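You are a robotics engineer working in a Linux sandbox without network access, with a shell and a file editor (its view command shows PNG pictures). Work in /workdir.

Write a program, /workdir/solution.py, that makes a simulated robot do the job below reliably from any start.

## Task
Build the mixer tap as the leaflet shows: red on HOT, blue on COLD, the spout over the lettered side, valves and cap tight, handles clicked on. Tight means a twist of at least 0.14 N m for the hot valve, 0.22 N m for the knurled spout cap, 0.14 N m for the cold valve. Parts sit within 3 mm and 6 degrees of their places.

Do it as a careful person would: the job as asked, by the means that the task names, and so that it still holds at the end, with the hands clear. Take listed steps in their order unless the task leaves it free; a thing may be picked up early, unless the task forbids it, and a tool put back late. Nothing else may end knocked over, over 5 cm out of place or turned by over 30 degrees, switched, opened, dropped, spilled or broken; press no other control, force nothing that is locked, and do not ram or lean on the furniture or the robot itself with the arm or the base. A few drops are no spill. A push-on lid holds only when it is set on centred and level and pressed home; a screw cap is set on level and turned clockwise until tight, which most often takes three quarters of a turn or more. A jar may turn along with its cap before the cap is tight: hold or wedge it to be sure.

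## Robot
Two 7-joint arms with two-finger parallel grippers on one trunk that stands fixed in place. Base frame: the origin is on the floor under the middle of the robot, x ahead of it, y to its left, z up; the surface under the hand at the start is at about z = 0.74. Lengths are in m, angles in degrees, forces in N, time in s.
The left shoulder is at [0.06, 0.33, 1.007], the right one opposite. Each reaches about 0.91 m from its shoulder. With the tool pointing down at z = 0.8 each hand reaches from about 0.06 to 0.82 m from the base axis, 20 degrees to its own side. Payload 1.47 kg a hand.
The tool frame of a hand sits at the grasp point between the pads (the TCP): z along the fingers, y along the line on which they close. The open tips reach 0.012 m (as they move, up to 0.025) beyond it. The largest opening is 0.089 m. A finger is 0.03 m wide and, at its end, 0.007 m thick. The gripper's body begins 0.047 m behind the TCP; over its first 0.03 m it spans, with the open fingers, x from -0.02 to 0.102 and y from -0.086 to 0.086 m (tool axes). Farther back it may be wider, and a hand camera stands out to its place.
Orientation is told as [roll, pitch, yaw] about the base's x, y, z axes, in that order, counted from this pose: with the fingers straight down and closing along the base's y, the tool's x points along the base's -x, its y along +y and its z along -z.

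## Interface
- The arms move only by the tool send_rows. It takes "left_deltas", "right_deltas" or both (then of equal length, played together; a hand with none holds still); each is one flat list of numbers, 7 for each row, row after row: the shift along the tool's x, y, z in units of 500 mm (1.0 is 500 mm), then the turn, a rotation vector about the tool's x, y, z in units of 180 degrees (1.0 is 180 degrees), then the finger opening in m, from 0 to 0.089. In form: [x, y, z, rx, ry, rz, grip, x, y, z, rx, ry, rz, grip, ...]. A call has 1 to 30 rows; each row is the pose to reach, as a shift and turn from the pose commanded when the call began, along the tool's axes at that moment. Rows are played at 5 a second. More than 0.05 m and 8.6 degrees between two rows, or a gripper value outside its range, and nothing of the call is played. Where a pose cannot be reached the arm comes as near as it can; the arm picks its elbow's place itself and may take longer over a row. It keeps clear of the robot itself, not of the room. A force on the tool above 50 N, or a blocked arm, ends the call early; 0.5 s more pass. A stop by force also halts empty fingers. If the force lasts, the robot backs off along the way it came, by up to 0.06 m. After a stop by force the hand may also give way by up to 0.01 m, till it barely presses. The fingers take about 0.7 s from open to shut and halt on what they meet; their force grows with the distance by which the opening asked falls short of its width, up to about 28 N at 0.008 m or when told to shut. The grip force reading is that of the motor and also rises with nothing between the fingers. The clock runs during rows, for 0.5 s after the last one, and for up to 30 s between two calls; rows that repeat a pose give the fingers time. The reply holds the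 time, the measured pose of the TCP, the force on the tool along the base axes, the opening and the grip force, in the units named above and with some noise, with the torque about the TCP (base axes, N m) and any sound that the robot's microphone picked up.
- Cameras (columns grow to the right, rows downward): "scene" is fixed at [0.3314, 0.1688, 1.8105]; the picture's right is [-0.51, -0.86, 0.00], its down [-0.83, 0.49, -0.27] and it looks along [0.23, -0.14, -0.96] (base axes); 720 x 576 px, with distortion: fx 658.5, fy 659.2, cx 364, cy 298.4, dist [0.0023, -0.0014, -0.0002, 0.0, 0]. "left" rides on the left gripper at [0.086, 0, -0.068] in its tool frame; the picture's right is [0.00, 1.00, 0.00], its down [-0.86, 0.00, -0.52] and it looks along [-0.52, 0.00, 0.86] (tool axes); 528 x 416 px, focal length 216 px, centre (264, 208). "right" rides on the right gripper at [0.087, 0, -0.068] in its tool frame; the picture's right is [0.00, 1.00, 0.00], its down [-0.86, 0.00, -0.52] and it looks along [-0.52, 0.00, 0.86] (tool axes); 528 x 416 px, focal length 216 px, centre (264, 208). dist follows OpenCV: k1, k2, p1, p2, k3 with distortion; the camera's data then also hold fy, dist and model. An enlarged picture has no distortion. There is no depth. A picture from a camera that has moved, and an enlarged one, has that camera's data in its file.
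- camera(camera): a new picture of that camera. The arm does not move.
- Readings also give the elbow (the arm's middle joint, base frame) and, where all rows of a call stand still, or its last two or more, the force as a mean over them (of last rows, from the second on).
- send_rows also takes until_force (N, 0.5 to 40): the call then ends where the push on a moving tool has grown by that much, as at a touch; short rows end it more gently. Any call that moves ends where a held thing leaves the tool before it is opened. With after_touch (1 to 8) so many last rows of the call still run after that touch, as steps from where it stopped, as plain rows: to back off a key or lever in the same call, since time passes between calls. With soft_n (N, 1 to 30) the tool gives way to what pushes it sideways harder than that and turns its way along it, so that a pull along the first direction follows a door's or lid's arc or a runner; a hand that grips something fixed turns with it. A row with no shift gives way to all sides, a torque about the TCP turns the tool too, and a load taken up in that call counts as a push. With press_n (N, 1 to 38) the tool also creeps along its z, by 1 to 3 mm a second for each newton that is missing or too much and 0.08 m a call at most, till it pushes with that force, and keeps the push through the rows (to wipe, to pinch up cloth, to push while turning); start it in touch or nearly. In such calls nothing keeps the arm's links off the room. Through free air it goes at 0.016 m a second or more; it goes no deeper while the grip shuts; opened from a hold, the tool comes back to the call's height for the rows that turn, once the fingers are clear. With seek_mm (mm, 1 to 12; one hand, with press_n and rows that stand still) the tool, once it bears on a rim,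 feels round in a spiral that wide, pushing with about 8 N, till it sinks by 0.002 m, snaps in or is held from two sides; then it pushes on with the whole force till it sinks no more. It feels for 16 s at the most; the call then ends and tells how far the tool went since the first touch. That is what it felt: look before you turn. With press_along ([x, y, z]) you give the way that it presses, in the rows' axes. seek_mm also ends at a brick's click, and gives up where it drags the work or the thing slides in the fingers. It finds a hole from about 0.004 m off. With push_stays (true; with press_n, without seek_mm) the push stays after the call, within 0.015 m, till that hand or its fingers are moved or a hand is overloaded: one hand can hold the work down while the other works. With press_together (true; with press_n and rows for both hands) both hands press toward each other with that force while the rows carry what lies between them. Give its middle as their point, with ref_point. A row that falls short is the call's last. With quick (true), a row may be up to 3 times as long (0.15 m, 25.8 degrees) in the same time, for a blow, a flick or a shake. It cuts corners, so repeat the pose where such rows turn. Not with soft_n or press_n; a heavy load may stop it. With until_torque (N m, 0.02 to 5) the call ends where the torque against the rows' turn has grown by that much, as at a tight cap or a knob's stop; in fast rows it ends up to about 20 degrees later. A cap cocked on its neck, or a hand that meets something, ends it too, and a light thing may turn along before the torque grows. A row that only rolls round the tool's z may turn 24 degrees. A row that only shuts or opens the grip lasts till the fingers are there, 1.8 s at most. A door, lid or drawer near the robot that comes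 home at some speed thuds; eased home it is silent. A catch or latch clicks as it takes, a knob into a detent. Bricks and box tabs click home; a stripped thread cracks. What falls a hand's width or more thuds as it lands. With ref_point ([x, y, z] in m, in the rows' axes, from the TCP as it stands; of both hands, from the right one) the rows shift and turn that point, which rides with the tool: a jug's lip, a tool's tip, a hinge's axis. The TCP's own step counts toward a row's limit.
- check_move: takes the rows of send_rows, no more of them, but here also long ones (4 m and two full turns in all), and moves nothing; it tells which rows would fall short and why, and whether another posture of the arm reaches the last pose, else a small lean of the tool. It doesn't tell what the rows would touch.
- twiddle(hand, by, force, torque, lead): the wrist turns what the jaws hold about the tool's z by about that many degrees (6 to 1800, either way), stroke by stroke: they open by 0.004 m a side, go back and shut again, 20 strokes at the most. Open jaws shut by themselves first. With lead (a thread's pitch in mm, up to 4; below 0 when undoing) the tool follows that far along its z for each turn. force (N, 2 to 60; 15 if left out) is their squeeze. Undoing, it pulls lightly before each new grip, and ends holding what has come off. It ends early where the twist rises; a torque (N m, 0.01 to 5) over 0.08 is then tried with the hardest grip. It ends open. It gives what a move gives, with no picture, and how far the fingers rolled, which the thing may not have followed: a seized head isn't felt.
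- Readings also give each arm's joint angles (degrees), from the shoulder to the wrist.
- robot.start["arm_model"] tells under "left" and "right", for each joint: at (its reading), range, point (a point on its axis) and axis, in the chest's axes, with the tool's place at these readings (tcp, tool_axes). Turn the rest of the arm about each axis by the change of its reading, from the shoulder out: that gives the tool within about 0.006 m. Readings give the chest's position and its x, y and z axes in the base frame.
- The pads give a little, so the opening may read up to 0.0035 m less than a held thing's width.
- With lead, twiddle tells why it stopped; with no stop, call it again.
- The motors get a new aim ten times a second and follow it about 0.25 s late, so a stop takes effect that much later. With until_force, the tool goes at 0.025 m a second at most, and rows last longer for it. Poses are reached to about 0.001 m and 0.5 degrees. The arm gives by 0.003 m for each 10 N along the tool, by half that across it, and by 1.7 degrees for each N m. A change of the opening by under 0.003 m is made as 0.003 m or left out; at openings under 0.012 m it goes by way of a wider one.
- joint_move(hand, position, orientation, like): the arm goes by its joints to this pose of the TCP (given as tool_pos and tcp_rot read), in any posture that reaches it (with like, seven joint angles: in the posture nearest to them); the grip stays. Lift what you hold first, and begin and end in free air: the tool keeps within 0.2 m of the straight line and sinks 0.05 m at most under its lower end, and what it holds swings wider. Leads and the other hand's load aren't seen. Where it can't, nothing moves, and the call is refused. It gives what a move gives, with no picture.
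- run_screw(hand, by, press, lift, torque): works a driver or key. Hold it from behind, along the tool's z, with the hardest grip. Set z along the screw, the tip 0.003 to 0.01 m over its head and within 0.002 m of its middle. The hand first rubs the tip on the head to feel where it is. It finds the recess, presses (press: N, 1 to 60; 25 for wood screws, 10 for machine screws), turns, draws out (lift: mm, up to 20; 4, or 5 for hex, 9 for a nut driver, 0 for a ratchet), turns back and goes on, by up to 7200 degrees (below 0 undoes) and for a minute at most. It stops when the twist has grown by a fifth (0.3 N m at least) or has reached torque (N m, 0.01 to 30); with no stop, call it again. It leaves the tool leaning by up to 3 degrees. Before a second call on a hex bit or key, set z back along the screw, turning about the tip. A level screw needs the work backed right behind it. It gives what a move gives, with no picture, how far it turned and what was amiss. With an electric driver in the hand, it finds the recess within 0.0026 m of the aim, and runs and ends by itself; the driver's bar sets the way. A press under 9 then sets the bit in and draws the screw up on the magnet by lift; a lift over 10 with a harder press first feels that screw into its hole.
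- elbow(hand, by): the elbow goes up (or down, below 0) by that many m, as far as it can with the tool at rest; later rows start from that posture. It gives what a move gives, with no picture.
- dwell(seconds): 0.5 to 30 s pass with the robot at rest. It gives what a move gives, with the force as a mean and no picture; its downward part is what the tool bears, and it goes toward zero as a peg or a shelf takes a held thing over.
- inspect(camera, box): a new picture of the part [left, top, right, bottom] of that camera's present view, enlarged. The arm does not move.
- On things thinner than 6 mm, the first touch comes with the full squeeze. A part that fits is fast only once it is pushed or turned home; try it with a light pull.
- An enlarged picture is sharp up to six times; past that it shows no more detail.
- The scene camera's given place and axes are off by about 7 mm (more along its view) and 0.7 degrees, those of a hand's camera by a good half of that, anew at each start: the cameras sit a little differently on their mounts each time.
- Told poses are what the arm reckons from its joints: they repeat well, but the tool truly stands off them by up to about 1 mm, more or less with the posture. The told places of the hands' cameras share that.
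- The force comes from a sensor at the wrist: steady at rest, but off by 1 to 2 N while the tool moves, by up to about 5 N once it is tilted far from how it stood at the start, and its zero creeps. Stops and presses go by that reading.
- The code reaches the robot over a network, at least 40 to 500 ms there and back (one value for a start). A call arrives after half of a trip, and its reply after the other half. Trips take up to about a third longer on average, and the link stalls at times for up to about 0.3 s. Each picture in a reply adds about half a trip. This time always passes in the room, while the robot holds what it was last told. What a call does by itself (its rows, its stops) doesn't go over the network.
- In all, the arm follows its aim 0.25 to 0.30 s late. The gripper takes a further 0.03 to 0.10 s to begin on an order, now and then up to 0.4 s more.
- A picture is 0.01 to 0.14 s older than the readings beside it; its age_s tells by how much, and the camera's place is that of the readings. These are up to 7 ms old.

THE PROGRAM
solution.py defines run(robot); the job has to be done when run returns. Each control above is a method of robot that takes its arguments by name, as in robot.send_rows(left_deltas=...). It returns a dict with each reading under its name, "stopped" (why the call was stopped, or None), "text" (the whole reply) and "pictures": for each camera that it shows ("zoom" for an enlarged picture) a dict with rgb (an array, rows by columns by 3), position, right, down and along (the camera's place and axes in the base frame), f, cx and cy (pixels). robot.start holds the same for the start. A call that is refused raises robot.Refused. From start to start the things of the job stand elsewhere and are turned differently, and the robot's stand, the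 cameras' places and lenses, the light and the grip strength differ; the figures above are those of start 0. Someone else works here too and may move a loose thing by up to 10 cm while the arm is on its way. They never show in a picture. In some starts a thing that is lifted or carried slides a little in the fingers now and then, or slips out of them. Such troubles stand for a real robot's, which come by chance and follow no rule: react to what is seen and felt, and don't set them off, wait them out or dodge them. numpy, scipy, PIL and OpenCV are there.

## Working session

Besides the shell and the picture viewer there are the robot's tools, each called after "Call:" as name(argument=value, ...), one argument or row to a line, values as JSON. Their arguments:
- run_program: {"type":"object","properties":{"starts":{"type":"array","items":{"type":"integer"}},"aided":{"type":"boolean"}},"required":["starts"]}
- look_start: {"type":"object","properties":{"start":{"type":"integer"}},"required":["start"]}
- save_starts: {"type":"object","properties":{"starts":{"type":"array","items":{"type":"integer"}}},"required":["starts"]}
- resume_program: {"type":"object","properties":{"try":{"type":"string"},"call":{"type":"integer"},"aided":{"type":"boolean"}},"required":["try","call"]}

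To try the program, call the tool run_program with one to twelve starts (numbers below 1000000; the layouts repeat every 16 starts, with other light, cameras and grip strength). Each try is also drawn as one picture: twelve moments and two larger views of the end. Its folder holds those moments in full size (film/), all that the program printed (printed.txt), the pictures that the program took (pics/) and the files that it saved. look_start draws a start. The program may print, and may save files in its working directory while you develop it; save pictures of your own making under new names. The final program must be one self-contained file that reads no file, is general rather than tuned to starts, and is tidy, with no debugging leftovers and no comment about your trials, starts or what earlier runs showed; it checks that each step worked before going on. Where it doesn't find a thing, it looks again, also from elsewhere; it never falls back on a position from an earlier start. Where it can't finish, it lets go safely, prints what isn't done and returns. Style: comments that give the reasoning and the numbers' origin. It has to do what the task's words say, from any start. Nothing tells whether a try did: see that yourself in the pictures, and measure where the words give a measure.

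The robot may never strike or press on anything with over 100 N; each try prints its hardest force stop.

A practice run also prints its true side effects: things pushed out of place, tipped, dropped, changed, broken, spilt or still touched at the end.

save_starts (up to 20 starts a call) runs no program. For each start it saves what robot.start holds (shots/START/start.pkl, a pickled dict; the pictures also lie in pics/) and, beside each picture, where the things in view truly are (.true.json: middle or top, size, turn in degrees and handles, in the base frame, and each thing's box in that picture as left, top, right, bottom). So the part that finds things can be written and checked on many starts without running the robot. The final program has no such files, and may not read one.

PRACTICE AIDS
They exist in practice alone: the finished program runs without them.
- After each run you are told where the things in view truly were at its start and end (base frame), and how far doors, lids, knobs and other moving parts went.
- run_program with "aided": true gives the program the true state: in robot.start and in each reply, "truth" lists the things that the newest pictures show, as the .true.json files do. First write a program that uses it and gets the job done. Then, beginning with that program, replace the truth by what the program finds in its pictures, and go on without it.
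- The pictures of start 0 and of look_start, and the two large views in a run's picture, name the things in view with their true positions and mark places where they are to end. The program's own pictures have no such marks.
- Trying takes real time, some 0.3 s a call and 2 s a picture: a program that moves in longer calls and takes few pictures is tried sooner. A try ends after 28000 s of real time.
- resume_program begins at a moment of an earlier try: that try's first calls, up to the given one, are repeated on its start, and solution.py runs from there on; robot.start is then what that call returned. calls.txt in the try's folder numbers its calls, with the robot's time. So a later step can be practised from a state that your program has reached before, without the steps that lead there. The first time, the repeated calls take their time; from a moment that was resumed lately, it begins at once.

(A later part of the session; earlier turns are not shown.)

```bash
cd /workdir; cat dev/src/c_vision.py dev/src/d_arm.py
```

```text
# -------------------------------------------------------------------- vision

# Priors of a fit, as standard deviations of shifts (mm) and turns (degrees) in x, y, z.
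STANDING = (20, 20, 0.02, 0.02, 0.02, 20)       # rests flat on a known surface
LEANING = (20, 20, 2, 6, 6, 20)                 # rests on it in some other way


class View:
    """A hand camera's picture.  Its pose includes the arm's present camera calibration."""

    def __init__(self, picture, arm):
        self.arm, self.rgb = arm, picture['rgb']
        self.focal = float(picture['f'])
        self.centre = np.array([picture['cx'], picture['cy']]) - 0.5    # pixel 0 spans 0 to 1
        self.told = camera_pose(picture)
        self.hand = Body(arm.shape(arm.width), arm.pose)
        self.maps = {}

    @property
    def pose(self):
        return self.told @ self.arm.correction

    def project(self, points):
        """Pixel positions of points, and the size of a pixel there."""
        local = apply(inverse(self.pose), points)
        depth = np.maximum(local[..., 2], 1.0)
        return local[..., :2] * (self.focal / depth)[..., None] + self.centre, depth / self.focal

    def ground(self, pixels, height):
        """Where the rays through these pixels meet a level plane."""
        pixels = np.asarray(pixels, float)
        rays = np.concatenate([(pixels - self.centre) / self.focal,
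                               np.ones_like(pixels[..., :1])], -1) @ self.pose[:3, :3].T
        eye = self.pose[:3, 3]
        return eye + rays * ((height - eye[2]) / np.minimum(rays[..., 2], -1e-3))[..., None]

    def inside(self, pixels, margin=3):
        return ((pixels > margin) & (pixels < np.array(self.rgb.shape[1::-1]) - 1 - margin)).all(-1)

    def tone(self):
        # The square root evens out the contrast of edges in light and in shade.
        if 'tone' not in self.maps:
            self.maps['tone'] = np.sqrt(self.rgb.astype(np.float32))
        return self.maps['tone']

    def directions(self, blur):
        """Edge directions as (cos, sin) of twice the angle: length 1 at a clear edge, 0 on
        plain ground.  `blur` (pixels) is how far off an edge still counts."""
        blur = 2 ** (round(2 * np.log2(max(blur, 0.7))) / 2)
        if blur not in self.maps:
            smooth = cv2.GaussianBlur(self.tone(), (0, 0), max(0.6, 0.6 * blur))
            gx, gy = (cv2.Sobel(smooth, cv2.CV_32F, *order) / 8 for order in ((1, 0), (0, 1)))
            xx, yy, xy = (cv2.GaussianBlur((a * b).sum(2), (0, 0), 0.6 * blur)
                          for a, b in ((gx, gx), (gy, gy), (gx, gy)))
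            # Grain and the wood's figure set the floor under which a gradient is no edge.
            total = xx + yy + 5 * np.median(xx + yy) + (0.1 / max(1.0, 0.6 * blur)) ** 2
            self.maps[blur] = np.dstack([(xx - yy) / total, 2 * xy / total])
        return self.maps[blur]

    def mask(self, colour):
        """1 where the picture has that colour.  The bounds keep out wood, brass and teal."""
        if colour not in self.maps:
            r, g, b = np.moveaxis(cv2.GaussianBlur(self.rgb, (0, 0), 0.8).astype(np.float32), 2, 0)
            if colour == 'red':
                found = (r > 1.6 * g + 12) & (r - g > 4 * (g - b))
            else:
                found = (b > 1.25 * r + 12) & (b - g > 0.3 * (b - r))
            self.maps[colour] = found.astype(np.float32)
        return self.maps[colour]

    def unhidden(self, points, bodies, near=0.0):
        """Which points have a free line of sight, tested in steps along it from `near` on."""
        eye = self.pose[:3, 3]
        along = np.r_[1:6, 6:20:2, 20:130:5]
        rays = points[:, None] + unit(eye - points)[:, None] * along[along > near][:, None]
        free = np.ones(len(points), bool)
        for body in bodies:
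            free &= (body.distance(rays, cap=1.0) > -0.25).all(1)
        return free

    def past_hand(self, points):
        """Which points the gripper leaves in view, with 1 mm to spare."""
        if 'hand' not in self.maps:
            eye = self.pose[:3, 3]
            cells = grid(np.arange(0, self.rgb.shape[0], 4), np.arange(0, self.rgb.shape[1], 4))
            rays = unit(np.c_[(cells[:, ::-1] - self.centre) / self.focal, np.ones(len(cells))])
            rays = rays @ self.pose[:3, :3].T
            depth = np.full(len(cells), 45.0)       # start beyond the camera's own housing
            going = np.ones(len(cells), bool)
            for _ in range(24):                     # each ray strides by its distance to the hand
                room = self.hand.distance(eye + rays[going] * depth[going, None]) - 1
                depth[going] += np.maximum(room, 0)
                going[going] = (room > 0.2) & (depth[going] < 170)
            depth[depth >= 170] = 1e4
            self.maps['hand'] = depth.reshape(-(-self.rgb.shape[0] // 4), -1).astype(np.float32)
        pixels = self.project(points)[0]
        reach = look_up(self.maps['hand'], pixels / 4, cv2.INTER_NEAREST, cv2.BORDER_REPLICATE)
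        return reach > length(points - self.pose[:3, 3]) - 3

    def edges(self, body, others=()):
        """The body's edge points that this view should show, with their tangents."""
        points, tangents = body.shape.outline(apply(inverse(body.pose), self.pose[:3, 3]))
        points, tangents = apply(body.pose, points), tangents @ body.pose[:3, :3].T
        shown = self.unhidden(points, [body, *others])
        return points[shown], tangents[shown]

    def normals(self, points, tangents):
        along = unit(self.project(points + 0.2 * tangents)[0] - self.project(points)[0])
        return np.stack([-along[..., 1], along[..., 0]], -1)

    def shows(self, points):
        return self.inside(self.project(points)[0]) & self.past_hand(points)


def camera_pose(picture):
    pose = shift(*(np.array(picture['position']) * 1000))
    axes = np.array([picture['right'], picture['down'], picture['along']]).T
    pose[:3, :3] = Rotation.from_matrix(axes).as_matrix()
    return pose


def look_up(image, pixels, how=cv2.INTER_LINEAR, border=cv2.BORDER_CONSTANT):
    flat = pixels.reshape(-1, 2).astype(np.float32)
    padded = np.resize(flat, (len(flat) // 1024 + 1, 1024, 2))     # remap wants a picture
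    values = cv2.remap(image, padded, None, how, borderMode=border)
    return values.reshape(-1, *image.shape[2:])[:len(flat)].reshape(pixels.shape[:-1] + image.shape[2:])


def support(body, views, offsets, tolerance, others=()):
    """For each offset of the body, how well the pictures bear out its edges: about 0.7 to 0.9
    where it is, under 0.4 elsewhere.  A few edge points in view are not enough."""
    total, count, expected = np.zeros(len(offsets)), np.zeros(len(offsets)), 1.0
    for view in views:
        points, tangents = view.edges(body, others)
        if not len(points):
            continue
        expected = max(expected, len(points))
        normal = view.normals(points, tangents)
        wanted = np.c_[normal[:, 0] ** 2 - normal[:, 1] ** 2, 2 * normal[:, 0] * normal[:, 1]]
        directions = view.directions(tolerance / view.project(body.middle)[1])
        moved = points + offsets[:, None]
        shown = view.shows(moved)
        found = (look_up(directions, view.project(moved)[0]) * wanted).sum(-1)
        total += (found * shown).sum(1)
        count += shown.sum(1)
    return total / np.maximum(count, min(0.6 * expected, 60))


def tint(body, views, others=()):
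    """The share of a coloured part's coloured surface that shows its colour."""
    skin = body.shape.skin
    if body.name == 'valve':
        skin = skin[np.hypot(skin[:, 0], skin[:, 1]) > 12]
    points = apply(body.pose, body.shape.middle + 0.8 * (skin - body.shape.middle))
    values = []
    for view in views:
        shown = view.shows(points) & view.unhidden(points, others)
        values.extend(look_up(view.mask(body.colour), view.project(points[shown])[0]))
    return np.mean(values) if values else 0.0


def match_edges(view, points, tangents, reach):
    """For each point the best edge within `reach` mm across its tangent: how far off it lies
    (mm), how that changes as the point moves, how far it is to be trusted, and a pixel's size."""
    pixels, size = view.project(points)
    normal = view.normals(points, tangents)
    span = max(reach / np.median(size), 2.0)
    offsets = steps(span + 1, 0.5)
    if 'fine' not in view.maps:
        view.maps['fine'] = cv2.GaussianBlur(view.tone(), (0, 0), 1.0)
    profile = look_up(view.maps['fine'], pixels[:, None] + normal[:, None] * offsets[:, None],
                      cv2.INTER_CUBIC, cv2.BORDER_REPLICATE)
    slope = length(profile[:, 2:] - profile[:, :-2])
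    before, here, after = slope[:, :-2], slope[:, 1:-1], slope[:, 2:]
    worth = here * (here > before) * (here >= after) * np.exp(-1.5 * (offsets[2:-2] / span) ** 2)
    best = np.arange(len(points)), worth.argmax(1)
    bend = np.minimum(before[best] - 2 * here[best] + after[best], -1e-6)
    off = offsets[2:-2][best[1]] + np.clip(0.25 * (before[best] - after[best]) / bend, -0.5, 0.5)
    across = np.c_[normal, -(normal * (pixels - view.centre)).sum(1) / view.focal]
    trust = np.minimum(here[best] / 0.6, 1) * (worth[best] > 0.12)
    return off * size, across @ view.pose[:3, :3].T, trust, size


def merit(body, views, others=()):
    """How well a fitted body matches the pictures: 0.55 to 0.85 if it is the right one, 0.3 on
    other things.  Half is for edges that run the right way, half for their lying just there."""
    close = [np.zeros(1)]
    for view in views:
        points, tangents = view.edges(body, others)
        shown = view.shows(points)
        if shown.sum() >= 6:
            off, _, trust, size = match_edges(view, points[shown], tangents[shown], 1.5)
            close.append(trust * np.exp(-(off / (0.3 + 0.5 * size)) ** 2))
    close = np.concatenate(close)
    return (support(body, views, HERE, 0.9, others)[0] + close.sum() / max(len(close), 40)) / 2


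def fit(body, views, reaches, prior, others=(), frame=np.eye(4), calibrate=None):
    """Move the body onto the edges in the views, by robust least squares over shrinking
    `reaches`.  `prior` is along the axes of `frame`.  With `calibrate`, the mounting of that
    arm's camera is solved for too."""
    body = body.at(body.pose)
    # The cameras sit off by some 4 mm (more along their view) and 0.4 degrees.
    spread = np.r_[prior, (5, 5, 9, 0.5, 0.5, 0.5) if calibrate else [1e-6] * 6]
    moved = np.zeros(12)
    for reach in reaches:
        pivot = shift(*body.middle) @ axes_of(frame)
        rows, offs, weights = [np.zeros((0, 12))], [[]], [[]]
        for view in views:
            points, tangents = view.edges(body, others)
            shown = view.shows(points)
            if shown.sum() < 6:
                continue
            off, across, trust, size = match_edges(view, points[shown], tangents[shown], reach)
            columns = []
            for base, sign in ((pivot, 1), (view.pose, -1)):
                local, push = apply(inverse(base), points[shown]), sign * across @ base[:3, :3]
                columns += [push, np.radians(np.cross(local, push))]
            rows.append(np.hstack(columns))
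            offs.append(off)
            # Neighbouring points share their errors, so each counts for less than its 0.3 pixels.
            weights.append(trust / np.maximum(1.4 * size, 0.2) ** 2)
        rows, offs, weights = np.vstack(rows), np.concatenate(offs), np.concatenate(weights)
        step = np.zeros(12)
        for scale in (reach, reach / 2, reach / 4, reach / 4):
            robust = weights / (1 + ((rows @ step - offs) / scale) ** 2)
            step = np.linalg.solve(rows.T @ (rows * robust[:, None]) + np.diag(spread ** -2.0),
                                   rows.T @ (robust * offs) - moved / spread ** 2)
        moved += step
        body.pose = pivot @ shift(*step[:3]) @ turn(*step[3:6]) @ inverse(pivot) @ body.pose
        if calibrate:
            calibrate.correction = calibrate.correction @ shift(*step[6:9]) @ turn(*step[9:])
    return body


# ---------------------------------------------------------------------- arms

DOWN = np.diag([-1.0, 1.0, -1.0, 1.0])      # the tool's axes at roll, pitch and yaw 0
OPEN = 89.0
SHUT = 0.0
GIVE = np.array([0.15, 0.15, 0.3])          # mm for each N, with the tool upright


def tool_pose(position, yaw, lean=(0.0, 0.0)):
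    """The tool at a yaw, then leant by a level rotation vector."""
    return shift(*position) @ turn(*lean) @ turn(z=yaw) @ DOWN


def yaw_and_lean(pose):
    lean = swing(-UP, pose[:3, 2])
    return bearing(-(lean.T @ pose)[:3, 0]), turn_of(lean)[:2]


class Arm:
    def __init__(self, robot, side):
        self.robot, self.side = robot, side
        self.sign = 1 if side == 'left' else -1
        model, chest = robot.start['arm_model'][side], robot.start['chest position']
        self.shoulder = (np.array(model['point'][1]) + chest) * 1000
        self.reply = robot.start
        self.grip = OPEN
        self.picture = robot.start['pictures'][side]
        self.mount = inverse(self.pose) @ camera_pose(self.picture)
        self.correction, self.calibrated = np.eye(4), False
        self.shapes = {}
        self.first = View(self.picture, self)
        self.heard = ''

    def read(self, name):
        return np.array(self.reply[f'{self.side}_{name}'])

    @property
    def pose(self):
        pose = shift(*(self.read('tool_pos') * 1000))
        pose[:3, :3] = Rotation.from_euler('xyz', self.read('tcp_rot'), degrees=True).as_matrix()
        return pose @ DOWN

    @property
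    def width(self):
        return float(self.read('gripper_width')) * 1000

    def shape(self, width):
        width = int(round(width))
        if width not in self.shapes:
            self.shapes[width] = hand_shape(width, self.mount)
        return self.shapes[width]

    def posture(self, pose):
        """With the elbow up: the reach to spare (mm), the wrist's bend, and the last joint's
        angle from the middle of its range.  From the arm's model: upper arm 298, forearm 351,
        then 76 across and 247 along the tool."""
        axis = pose[:3, 2]
        out = pose[:3, 3] - 247 * axis - self.shoulder
        out = out - 76 * unit(out - axis * (out @ axis))
        span = length(out)
        dip = np.arccos(np.clip((351 ** 2 + span ** 2 - 298 ** 2) / (2 * 351 * span), -1, 1))
        dip += np.radians(13)       # the forearm is cranked by 77 mm in 343
        under = unit(unit(out) * unit(out)[2] - UP)
        forearm = unit(out) * np.cos(dip) + under * np.sin(dip)
        return 649 - span, between(forearm, axis), bearing(forearm @ pose[:3, :3])

    def ease(self, pose):
        """How comfortably the arm takes this pose: below 0 it can't, 1 is as good as any.  It
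        must be neither stretched nor folded, nor its wrist straight or wound to its end."""
        spare, bend, roll = self.posture(pose)
        return min((spare - 3) / 40, (410 - spare) / 50, (bend - 15) / 20, (160 - abs(roll)) / 35, 1.0)

    def send(self, poses, grips=None, **options):
        """Play rows through these poses, 30 to a call; returns why it stopped, if it did.
        Rows are reckoned from the measured pose, which makes up for the arm's lag."""
        grips = grips or [self.grip] * len(poses)
        for first in range(0, len(poses), 30):
            back, rows = inverse(self.pose), []
            for pose, self.grip in zip(poses[first:first + 30], grips[first:]):
                step = back @ pose
                rows += [*(step[:3, 3] / 500), *(turn_of(step) / 180), self.grip / 1000]
            self.reply = self.robot.send_rows(
                **{f'{self.side}_deltas': [float(value) for value in rows]}, **options)
            self.heard += str(self.reply.get('heard') or '')
            if self.reply['stopped']:
                return self.reply['stopped']
        return None

    def way(self, start, goal, stride=35.0):
        """Poses along the straight way to the goal.  The yaw goes the way round on which the
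        camera never points at the shoulder, for there the last joint meets its end."""
        ends = []
        for pose in (start, goal):
            yaw, lean = yaw_and_lean(pose)
            nominal = bearing(pose[:3, 3] - self.shoulder) + 180 * self.sign + self.posture(pose)[2]
            ends.append(np.r_[pose[:3, 3], nominal + wrapped(yaw - nominal), lean])
        change = ends[1] - ends[0]
        # Rows may differ by 50 mm and 8.6 degrees; the first also makes up a tracking error.
        count = int(max(length(change[:3]) / stride, length(change[3:]) / 7.5)) + 1
        return [tool_pose(v[:3], v[3], v[4:]) for v in np.linspace(*ends, count + 1)[1:]]

    def error(self, goal):
        step = inverse(self.pose) @ goal
        return length(step[:3, 3]), length(turn_of(step))

    def through(self, goals, stride):
        poses = [self.pose]
        for goal in goals:
            if length((goal - poses[-1])[:3]).max() > 0.002:
                poses += self.way(poses[-1], goal, stride)
        return poses[1:] + poses[-1:]

    def move(self, *goals, stride=40.0):
        """Go through the goals in straight lines."""
        for ahead in (goals, goals[-1:]):
            stopped = self.send(self.through(ahead, stride))
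            miss, twist = self.error(goals[-1])
            if stopped or miss > 40 or twist > 10:
                break
            if miss < 6 and twist < 3:
                return
        raise Trouble(f'the {self.side} arm {stopped or "fell short"}')

    def feel(self, *goals, force=5.0):
        """Go slowly through the goals till something pushes back; returns the mm still to go."""
        self.send(self.through(goals, 4.5), until_force=force)
        return self.error(goals[-1])[0]

    def ease_off(self, rest):
        """Take the load off the tool, which gives 0.3 mm for each N along it and half that across.
        `rest` is what the force read in free air."""
        self.send([shift(*((self.read('wrist_force') - rest) * GIVE)) @ self.pose] * 3)

    def push(self, most, rest):
        """Push down in steps of some 6 N till something snaps in or `most` N are reached.  Left
        to itself the arm would push sideways too, so each step yields to that."""
        self.heard = ''
        for _ in range(20):
            load = self.read('wrist_force') - rest
            if 'snap' in self.heard or load[2] > most - 1:
                break
            change = np.r_[load[:2], -min(most - load[2], 6.5)]
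            if self.send([shift(*(change * GIVE)) @ self.pose] * 3):
                break
        self.ease_off(rest)

    def set_grip(self, width):
        self.grip = float(np.clip(width, SHUT, OPEN))
        self.send([self.pose] * 2)

    @property
    def twisted(self):
        """Rows let the elbow wander.  With it up, the third joint is near 0; far from there
        the first three joints soon meet their ends."""
        return abs(self.read('joint angles')[2]) > 70

    def untwist(self, goal):
        """Go by the joints to an upright pose in free air, with the elbow up."""
        azimuth = bearing(goal[:3, 3] - self.shoulder)
        like = [-self.sign * azimuth, 10, 0, 100, 0, 80, self.sign * self.posture(goal)[2]]
        angles = Rotation.from_matrix((goal @ DOWN)[:3, :3]).as_euler('xyz', degrees=True)
        self.reply = self.robot.joint_move(hand=self.side, position=(goal[:3, 3] / 1000).tolist(),
                                           orientation=angles.tolist(), like=[float(a) for a in like])

    def aim(self, point, yaw, distance, slant=None):
        """The tool pose from which the camera looks straight at a point, `slant` degrees off
        the vertical; left out, the tool stays upright."""
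        pose = tool_pose((0, 0, 0), yaw)
        if slant is not None:
            pose = pose @ turn(y=between(self.mount[:3, 2], UP) - slant)
        return shift(*(point - apply(pose @ self.mount, distance * UP))) @ pose

    def view(self, points=None):
        """A picture enlarged to hold the points; the sharpest it gets is 6 times."""
        size = np.array(self.picture['rgb'].shape[1::-1], float)
        low, high = np.zeros(2), size
        if points is not None:
            local = apply(inverse(self.pose @ self.mount @ self.correction), points)
            pixels = local[:, :2] / np.maximum(local[:, 2:], 1) * self.picture['f']
            pixels = np.clip(pixels + (self.picture['cx'], self.picture['cy']), 0, size)
            box = size * np.clip((np.ptp(pixels, axis=0) / size).max(), 1 / 6, 1)
            low = np.clip((pixels.min(0) + pixels.max(0) - box) / 2, 0, size - box)
            high = low + box
        reply = self.robot.inspect(camera=self.side, box=[int(round(v)) for v in (*low, *high)])
        return View(reply['pictures']['zoom'], self)
```

```bash
cd /workdir; cat dev/src/e_plan.py dev/src/f_bench.py
```

```text
# ------------------------------------------------------------------ planning

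# Where the pads take a part: its width there, and from where to where along its axis.
WAIST = {'base ring': (52, 0, 9), 'glide ring': (38, 0, 9), 'shroud': (41, 8, 30),
         'cap': (38, 1, 17), 'spout': (18, 15, 33), 'handle': (57, 14, 22), 'valve': (26, 17, 33)}
# The turn about its axis after which a part looks the same; the others are round.
PERIOD = {'valve': 60, 'handle': 90, 'spout': 360}
# Held by its barrel the spout swings nose down, so the pads take the bend of its neck, where it
# balances.  This is the tool's pose there; the camera is on the barrel's side.
NECK = shift(36, 0, 36) @ DOWN


class Hold:
    """A way to grip a part: the tool's pose in the part's frame, and the width between the pads."""

    def __init__(self, pose, width, spare=7.0):
        self.pose, self.width, self.spare = pose, width, spare

    @property
    def opening(self):
        return self.width + 2 * self.spare


def space_at(points, others, cap=30.0):
    """The distance of each point from the table and from the bodies."""
    return np.min([points[..., 2] - TABLE, *(body.distance(points, cap) for body in others)], axis=0)


def hold_for(part, axes, width, span, spare, lowest, others):
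    """The hold with these tool axes that has most of the span between the pads.  The finger
    tips keep 2 mm off all that is near, and stay above the height `lowest` on the part."""
    across, deep = grid(steps(12, 2), np.arange(-3.5, 24)).T        # the span's middle on the pad
    origins = np.mean(span) * UP - np.c_[across, 0 * deep, tip_reach(width) - deep] @ axes[:3, :3].T
    sides = np.array([0, spare, spare + 7]) + width / 2
    tips = grid(steps(15, 7.5), np.r_[sides, -sides], [tip_reach(width)]) @ axes[:3, :3].T
    along = np.linspace(-0.5, 0.5, 17)[:, None] * np.ptp(span)
    # Seen along the closing line, the span is a stroke that crosses the pad.
    inside = (np.abs(across + along * axes[2, 0]) < 14.5) & (deep - along * axes[2, 2] > 1)
    worth = inside.mean(0) - 0.012 * np.abs(across) - 0.004 * np.abs(deep - 9)
    usable = (worth > 0.3) & (origins[:, 2] + tips[:, 2].min() > lowest)
    origins, worth = origins[usable], worth[usable]
    points = apply(part.pose, origins[:, None] + tips)
    worth += 0.06 * np.minimum(space_at(points + 4 * UP, others, 6.0).min(1), 5.0)
    worth[space_at(points, others, 6.0).min(1) < 1.7] = 0
    if worth.any():
        return Hold(shift(*origins[worth.argmax()]) @ axes, width, spare)
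    return None


def holds(part, lean, spare, stood, others):
    """Holds with the pads beside the part's axis and the tool leant about the line on which
    they close.  `stood` says that the part is to be set down on its foot."""
    width, *span = WAIST[part.name]
    if part.name == 'spout':
        return [Hold(NECK, width, spare)]
    lowest = 1.7 if stood else -np.inf
    others = [body for body in others if body.distance(part.middle[None], 90.0) < 90]
    if part.tilt < 30:
        frames = [turn(z=spin) for spin in np.arange(0, 360, PERIOD.get(part.name, 15))]
        ways = [(frame, width, span) for frame in frames]
        if part.name == 'valve':
            lowest = 16.0       # its thread sinks 13 mm into the seat
    else:
        up = part.pose[2, :3]
        if part.name == 'valve':
            width = 30          # it lies on a flat, so the pads meet two corners
        ways = [(frame_of(sign * np.cross(UP, up), up), width, span) for sign in (1, -1)]
        if not stood:
            # Hemmed in at its sides, it may still be taken by its two ends.
            ends = part.shape.middle[2]
            ways += [(frame_of(sign * UP, up), 2 * ends, (ends, ends)) for sign in (1, -1)]
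    found = (hold_for(part, frame @ turn(y=lean) @ DOWN, width, span, spare, lowest, others)
             for frame, width, span in ways)
    return [hold for hold in found if hold]


def room(arm, tool, widths, others):
    """How well the hand fits at a pose: 0 is no more than just, 1 is ample.  The finger tips
    are meant to come near the floor, so the wider margin is asked of a hand raised by 6 mm."""
    ease = arm.ease(tool), arm.ease(shift(z=35) @ tool) + 0.05
    if min(ease) < 0:
        return min(ease)
    low = min(gap(Body(arm.shape(width), tool), others) for width in widths)
    if low < 0.8:
        return (low - 0.8) / 10
    raised = gap(Body(arm.shape(max(widths)), shift(z=6) @ tool), others)
    return min(*ease, (low - 0.8) / 0.8, (raised - 0.8) / 6.5, 1.0)


def route(arm, goal, others, held=None):
    """The lowest way up, across and down to the goal on which the hand and its load stay
    clear; failing that, one by way of the free air in front of the shoulder."""
    start, hand = arm.pose, arm.shape(max(arm.width, arm.grip))

    def clearance(pose):
        least = gap(Body(hand, pose), others)
        return min(least, gap(held.at(pose @ inverse(start) @ held.pose), others)) if held else least

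    ends = [(end, clearance(end)) for end in (start, goal)]

    def clear(pose):
        # 22 mm allows for a part that slips; less will do only near the ends of the way.
        wanted = min(22, *(room - 2 + 0.3 * length(pose[:3, 3] - end[:3, 3]) for end, room in ends))
        return clearance(pose) > wanted

    out = unit((start[:3, 3] + goal[:3, 3] - 2 * arm.shoulder) * (1, 1, 0))
    for (detour, most), rise in itertools.product(((False, 220), (True, 220), (True, 20)),
                                                  (0, 15, 30, 50, 75, 100, 130, 170, 220)):
        level = min(start[2, 3], goal[2, 3]) + rise
        corners = [shift(z=np.clip(level - pose[2, 3], 0, most)) @ pose for pose in (start, goal)]
        if detour:
            corners.insert(1, tool_pose(np.r_[(arm.shoulder + 470 * out)[:2], level], bearing(out) + 180))
        poses = [p for a, b in zip(corners, corners[1:]) for p in arm.way(a, b, 15)]
        least = min(0.05, arm.ease(start), arm.ease(goal)) - 0.05
        if all(arm.ease(pose) > least for pose in poses) and all(map(clear, poses[::-1])):
            return corners + [goal]
    raise Trouble(f'no free way for the {arm.side} arm')

# ------------------------------------------------------------- finding things

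SURE = 0.42     # a merit from which a fit is believed
# The tilts at which a part comes to rest: first as it is laid out, then as it may fall.
LAID = {'valve': (90, 77), 'spout': (0, 11.3)}
FALLEN = {'valve': (0, 103), 'spout': (90,), 'handle': (47, 90, 125, 180), 'base ring': (180,),
          'glide ring': (180,), 'shroud': (90, 168), 'cap': (90, 162)}


def surround(body, margin=8.0):
    """The corners of a box round the body."""
    skin = body.shape.skin
    return apply(body.pose, grid(*zip(skin.min(0) - margin, skin.max(0) + margin)))


def square(half, step):
    return grid(steps(half, step), steps(half, step), [0])


def search(bodies, views, offsets, tolerance, others=()):
    """The best of these bodies at the best of these offsets."""
    scores = np.array([support(body, views, offsets, tolerance, others) for body in bodies])
    which, where = np.unravel_index(scores.argmax(), scores.shape)
    return bodies[which].at(shift(*offsets[where]) @ bodies[which].pose)


def spun(body, doubt=6):
    """The body in the turns about its axis that the cameras can tell apart; the spout only in
    those within `doubt` of its present one."""
    spins = steps(doubt, 3) if body.name == 'spout' else np.arange(0, PERIOD.get(body.name, 1), 10)
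    return [body.at(body.pose @ turn(z=spin)) for spin in spins]


def resting(name, colour, place, tilt):
    """A part in all the ways in which it can rest at a tilt, with its hub over a place."""
    shape = SHAPES[name]
    upright = tilt in (0, 180)
    yaws = np.arange(0, PERIOD.get(name, 1) if upright else 360, 15)
    spins = {'valve': (30,), 'handle': (45,), 'spout': (90, -90)}.get(name, (0,))
    if upright or (name == 'spout' and tilt < 45):
        spins = (0,)
    for yaw, spin in itertools.product(yaws, spins):
        pose = turn(z=yaw) @ turn(y=tilt) @ turn(z=spin) @ shift(z=-shape.middle[2])
        lowest = apply(pose, shape.skin)[:, 2].min()
        yield Body(shape, shift(*(place - lowest * UP)) @ pose, name, colour)


def blobs(view, colour, height):
    """Where the patches of a colour lie on a level plane, if they are 40 mm2 or more."""
    _, _, stats, middles = cv2.connectedComponentsWithStats(view.mask(colour).astype(np.uint8))
    places = view.ground(middles[1:], height)
    return places[stats[1:, cv2.CC_STAT_AREA] * view.project(places)[1] ** 2 > 40]


def showing(views, point, count=4):
    """The sharpest views of a point.  With pixels over 1.4 mm any pattern passes for a part."""
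    views = [view for view in views
             if view.project(point)[1] < 1.4 and view.shows(point + square(15, 15)).all()]
    return sorted(views, key=lambda view: view.project(point)[1])[:count]


def clutter(views, places, others):
    """How much each place looks like a small thing: edges that run in all directions.  Bare
    wood and the straight rim of a tray give less than 0.1."""
    total, count = np.zeros(len(places)), np.zeros(len(places))
    for view in views:
        shown = view.shows(places)
        shown[shown] = view.unhidden(places[shown], others)
        if shown.any():
            pixels, size = view.project(places[shown])
            edges, spread = view.directions(1.5 / np.median(size)), 13 / np.median(size)
            mixed = (cv2.GaussianBlur(length(edges), (0, 0), spread)
                     - length(cv2.GaussianBlur(edges, (0, 0), spread)))
            total[shown] += look_up(mixed, pixels) / size
            count[shown] += 1 / size
    return total / np.maximum(count, 1e-6)


def find_deck(views, shape):
    """The deck, from a red and a blue patch that lie as far apart as its two labels."""
    guesses = []
    for view in views:
        for red, blue in itertools.product(*(blobs(view, c, TABLE + LABEL[c][2]) for c in LABEL)):
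            if abs(length(blue - red) - length(LABEL['blue'] - LABEL['red'])) < 12:
                pose = shift(*red) @ turn(z=bearing(blue - red)) @ shift(*-LABEL['red'])
                guess = Body(shape, pose, 'deck')
                guesses.append((support(guess, [view], HERE, 2.5)[0], guess))
    score, deck = max(guesses, key=lambda guess: guess[0], default=(0, None))
    if score < 0.35:
        raise Trouble('the deck is not to be seen')
    return deck


def find_large(name, views, middle, half, yaws):
    """A tray or the leaflet, by its outline.  Other straight edges can mislead a coarse search,
    so its 20 best places are each searched finely."""
    turned = [Body(SHAPES[name], shift(*middle, TABLE) @ turn(z=yaw), name) for yaw in yaws]
    offsets, guesses = square(half, 14), []
    scores = np.array([support(body, views, offsets, 8) for body in turned])
    for _ in range(20):
        which, where = np.unravel_index(scores.argmax(), scores.shape)
        scores[:, length(offsets - offsets[where]) < 25] = -1
        pose = shift(*offsets[where]) @ turned[which].pose
        near = [turned[0].at(pose @ turn(z=yaw)) for yaw in steps(4, 2)]
        guesses.append(search(near, views, square(12, 4), 3))
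    body = fit(max(guesses, key=lambda body: support(body, views, HERE, 2.5)[0]), views, (6, 4, 3), STANDING)
    if support(body, views, HERE, 2)[0] < 0.4:
        raise Trouble(f'the {name} is not to be seen')
    return body


def identify(name, colour, tilt, views, place, others):
    """A part at a tilt, fitted to whatever is within 20 mm of a place; and how well it fits."""
    if colour and not any((length(blobs(view, colour, place[2] + 20) - place) < 45).any()
                          for view in views):
        return 0.0, None
    ways = list(resting(name, colour, place, tilt))
    body = search(ways, views, square(21, 3), 2.5, others)
    if len(ways) > 1:
        pivot = shift(*body.hub)
        ways = [body.at(pivot @ turn(z=yaw) @ inverse(pivot) @ body.pose) for yaw in steps(9, 3)]
        body = search(ways, views, square(3, 1.5), 1.8, others)
    body = fit(body, views, (3, 2, 1.5, 1.2), STANDING if tilt in (0, 180) else LEANING, others)
    if colour and tint(body, views, others) < 0.3:
        return 0.0, None
    # A colour is a further proof, and so is the spout's size: its edges don't match by chance.
    return merit(body, views, others) + 0.1 * bool(colour or name == 'spout'), body


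# --------------------------------------------------------------------- bench

class Bench:
    """The two arms, and what is known to be on the table."""

    def __init__(self, robot):
        self.robot = robot
        self.left, self.right = Arm(robot, 'left'), Arm(robot, 'right')
        self.deck = None
        self.fixtures = []      # trays and the leaflet
        self.holders = []       # the trays' collars and the peg under the spout
        self.loose = []         # parts that are not on the deck yet
        self.fitted = {}        # for each step done its part, with a pose in the deck's frame

    def others(self, *but):
        return [body for body in (self.deck, *self.fixtures, *self.holders, *self.loose)
                if body and body not in but]

    def floor(self, points):
        """The height of the table, tray or deck under points."""
        heights = np.full(np.shape(points)[:-1], TABLE)
        for body in (*self.fixtures, self.deck):
            if body.name in FLOORS:
                *half, height = FLOORS[body.name]
                heights[(np.abs(apply(inverse(body.pose), points)[..., :2]) < half).all(-1)] += height
        return heights

    def site(self, fitting, height=0.0):
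        return self.deck.pose @ shift(*FITTING[fitting], height)

    def mount(self, step, part):
        """From now on the part counts as a piece of the deck; with None, that of the step doesn't."""
        self.fitted.pop(step, None)
        if part:
            self.loose.remove(part)
            self.fitted[step] = part.at(inverse(self.deck.pose) @ part.pose)
        self.deck.shape = deck_shape()
        for piece in self.fitted.values():
            self.deck.shape.add(piece.shape, piece.pose)

    def park(self, arm):
        """High over its own side of the table, out of the other arm's way."""
        place = np.array([510.0, 520 * arm.sign, 1000])
        goal = tool_pose(place, bearing(place - arm.shoulder) + 180)
        if arm.error(goal)[0] > 10:
            self.rise(arm)
            arm.untwist(goal)

    def rise(self, arm):
        """Up and back into the free air, where a move by the joints may swing wide."""
        out = (arm.pose[:3, 3] - arm.shoulder) * (1, 1, 0)
        place = arm.shoulder * (1, 1, 0) + unit(out) * np.clip(length(out), 430, 520)
        place[2] = max(arm.pose[2, 3], 970)
        arm.move(*route(arm, tool_pose(place, yaw_and_lean(arm.pose)[0]), self.others()))

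    def travel(self, arm, goal, held=None):
        """Take the hand to a pose, and with it the part that it holds."""
        self.park(self.right if arm is self.left else self.left)
        if arm.twisted and not held:
            self.rise(arm)
            arm.untwist(tool_pose(arm.pose[:3, 3], bearing(arm.pose[:3, 3] - arm.shoulder) + 180))
        carried = held and inverse(arm.pose) @ held.pose
        try:
            arm.move(*route(arm, goal, self.others(held), held))
        finally:
            if held:
                held.pose = arm.pose @ carried

    def look_at(self, arm, point, yaw, distance, slant=None):
        """Take the camera to where it looks at a point, or as near as the arm goes with ease.
        At a yaw of 180 it looks back towards the shoulder, at 90 and 270 across."""
        pose = arm.aim(point, bearing(point - arm.shoulder) + yaw * arm.sign, distance, slant)
        inward = unit((arm.shoulder - pose[:3, 3]) * (1, 1, 0))
        for _ in range(60):
            if arm.posture(pose)[0] < 30:
                pose = shift(*(10 * inward)) @ pose
            elif gap(Body(arm.shape(OPEN), pose), self.others()) < 29:
                pose = shift(z=10) @ pose
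            else:
                break
        arm.grip = OPEN
        self.travel(arm, pose)

    def look_at_deck(self, arm, yaw, distance):
        """One picture of the whole deck and one of each fitting."""
        self.look_at(arm, self.deck.middle, yaw, distance)
        return [arm.view(surround(self.deck))] + [
            arm.view(apply(self.site(fitting), grid((-30, 30), (-30, 30), (33, 115))))
            for fitting in FITTING]

    def calibrate(self, arm):
        """Seen from three sides, the deck tells where it is and how the camera sits."""
        views = [view for yaw, distance in ((70, 300), (160, 235), (270, 270))
                 for view in self.look_at_deck(arm, yaw, distance)]
        deck = fit(self.deck, views[::4], (12, 8, 5, 3, 2, 1.5), STANDING, calibrate=arm)
        deck = fit(deck, views, (2, 1.5, 1, 0.7), STANDING, calibrate=arm)
        if merit(deck, views) < SURE:
            arm.correction = np.eye(4)
            raise Trouble(f'the {arm.side} camera does not make out the deck')
        arm.calibrated = True
        self.deck.pose = deck.pose

    def photograph(self, arm, y, yaws):
        """A patch of the table, 530 mm square, from two sides: a whole picture and four enlarged."""
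        middle, views = np.array([570.0, y, TABLE]), []
        for yaw in yaws:
            self.look_at(arm, middle, yaw, 380, 25)
            views += [arm.view()] + [arm.view(middle + corner + grid((-145, 145), (-145, 145), [0]))
                                     for corner in grid((-120, 120), (-120, 120), [0])]
        return views

    def survey(self, wanted, attempt):
        """Look over the whole table and find the deck and the wanted parts afresh; each attempt
        does so from other sides."""
        yaws = np.array([90, 270]) + (0, 30, -30)[attempt % 3]
        views = self.photograph(self.right, -210, yaws)
        views += self.photograph(self.left, 440, yaws) + self.photograph(self.left, 120, yaws)
        wide = views[::5] + [self.left.first, self.right.first] * (not self.fixtures)
        deck = find_deck(views, self.deck.shape if self.deck else SHAPES['deck'])
        self.deck = fit(deck, showing(views, deck.middle) or wide, (6, 4, 3, 2), STANDING)
        self.fixtures = self.fixtures or [find_large('leaflet', wide, (850, 100), 250, steps(30, 5))]
        for arm in (self.right, self.left):
            if not arm.calibrated:
                self.calibrate(arm)
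        self.fixtures[1:] = [find_large('tray', wide, (620, y), 200, np.arange(0, 180, 5))
                             for y in (420, -200)]
        self.find_parts(views, wanted)

    def find_parts(self, views, wanted):
        """Name what is at each cluttered place, the most cluttered first: as the parts are laid
        out, and then, if some are still in doubt, as they might lie after a fall."""
        places = grid(np.arange(290, 860, 8), np.arange(-470, 710, 8), [0.0])
        places[:, 2] = self.floor(places)
        screens = [self.deck, self.fixtures[0]]
        busy = clutter(views, places + 10 * UP, screens)
        busy[self.fixtures[0].distance(places, cap=60) < 50] = 0
        wanted, guesses = [*wanted, ('collar', None), ('collar', None)], []

        def choose(level):
            missing, found = list(wanted), []
            for score, body in sorted(guesses, key=lambda guess: -guess[0]):
                if (score > level and (body.name, body.colour) in missing
                        and all(length(body.hub - other.hub) > 20 for other in found)
                        and gap(body, [self.deck, *found]) > -5):
                    missing.remove((body.name, body.colour))
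                    found.append(body)
            return found, missing

        for fallen in (False, True):
            found, missing = choose(SURE + 0.1)
            kinds = {kind for kind in missing if not (fallen and kind[0] == 'collar')}
            left = busy * (fallen | (places[:, 2] < TABLE + 20))
            while kinds.intersection(missing):
                for body in found:
                    left[body.distance(places * (1, 1, 0) + body.middle * UP) < 14] = 0
                if left.max() < 0.25:
                    break
                place = places[left.argmax()]
                left[length(places - place) < 26] = 0
                near = showing(views, place + 10 * UP)
                for name, colour in kinds:
                    for tilt in LAID.get(name, (0,)) + FALLEN.get(name, ()) * fallen:
                        guess = identify(name, colour, tilt, near, place, screens)
                        if guess[0] > 0.3 and self.floor(guess[1].hub) != place[2]:
                            under = np.r_[guess[1].hub[:2], self.floor(guess[1].hub)]
                            guess = identify(name, colour, tilt, near, under, screens)
                        guesses.append(guess)
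                found, missing = choose(SURE + 0.1)
        found = choose(SURE)[0]
        self.loose = [body for body in found if body.name != 'collar']
        # The peg is hidden under the nozzle of the spout as that stands in its tray.
        pegs = [body for body in self.holders if body.name == 'peg']
        pegs += [Body(SHAPES['peg'], body.pose @ shift(x=116), 'peg') for body in self.loose
                 if body.name == 'spout' and body.tilt < 5]
        self.holders = pegs[:1] + [body for body in found if body.name == 'collar']
```

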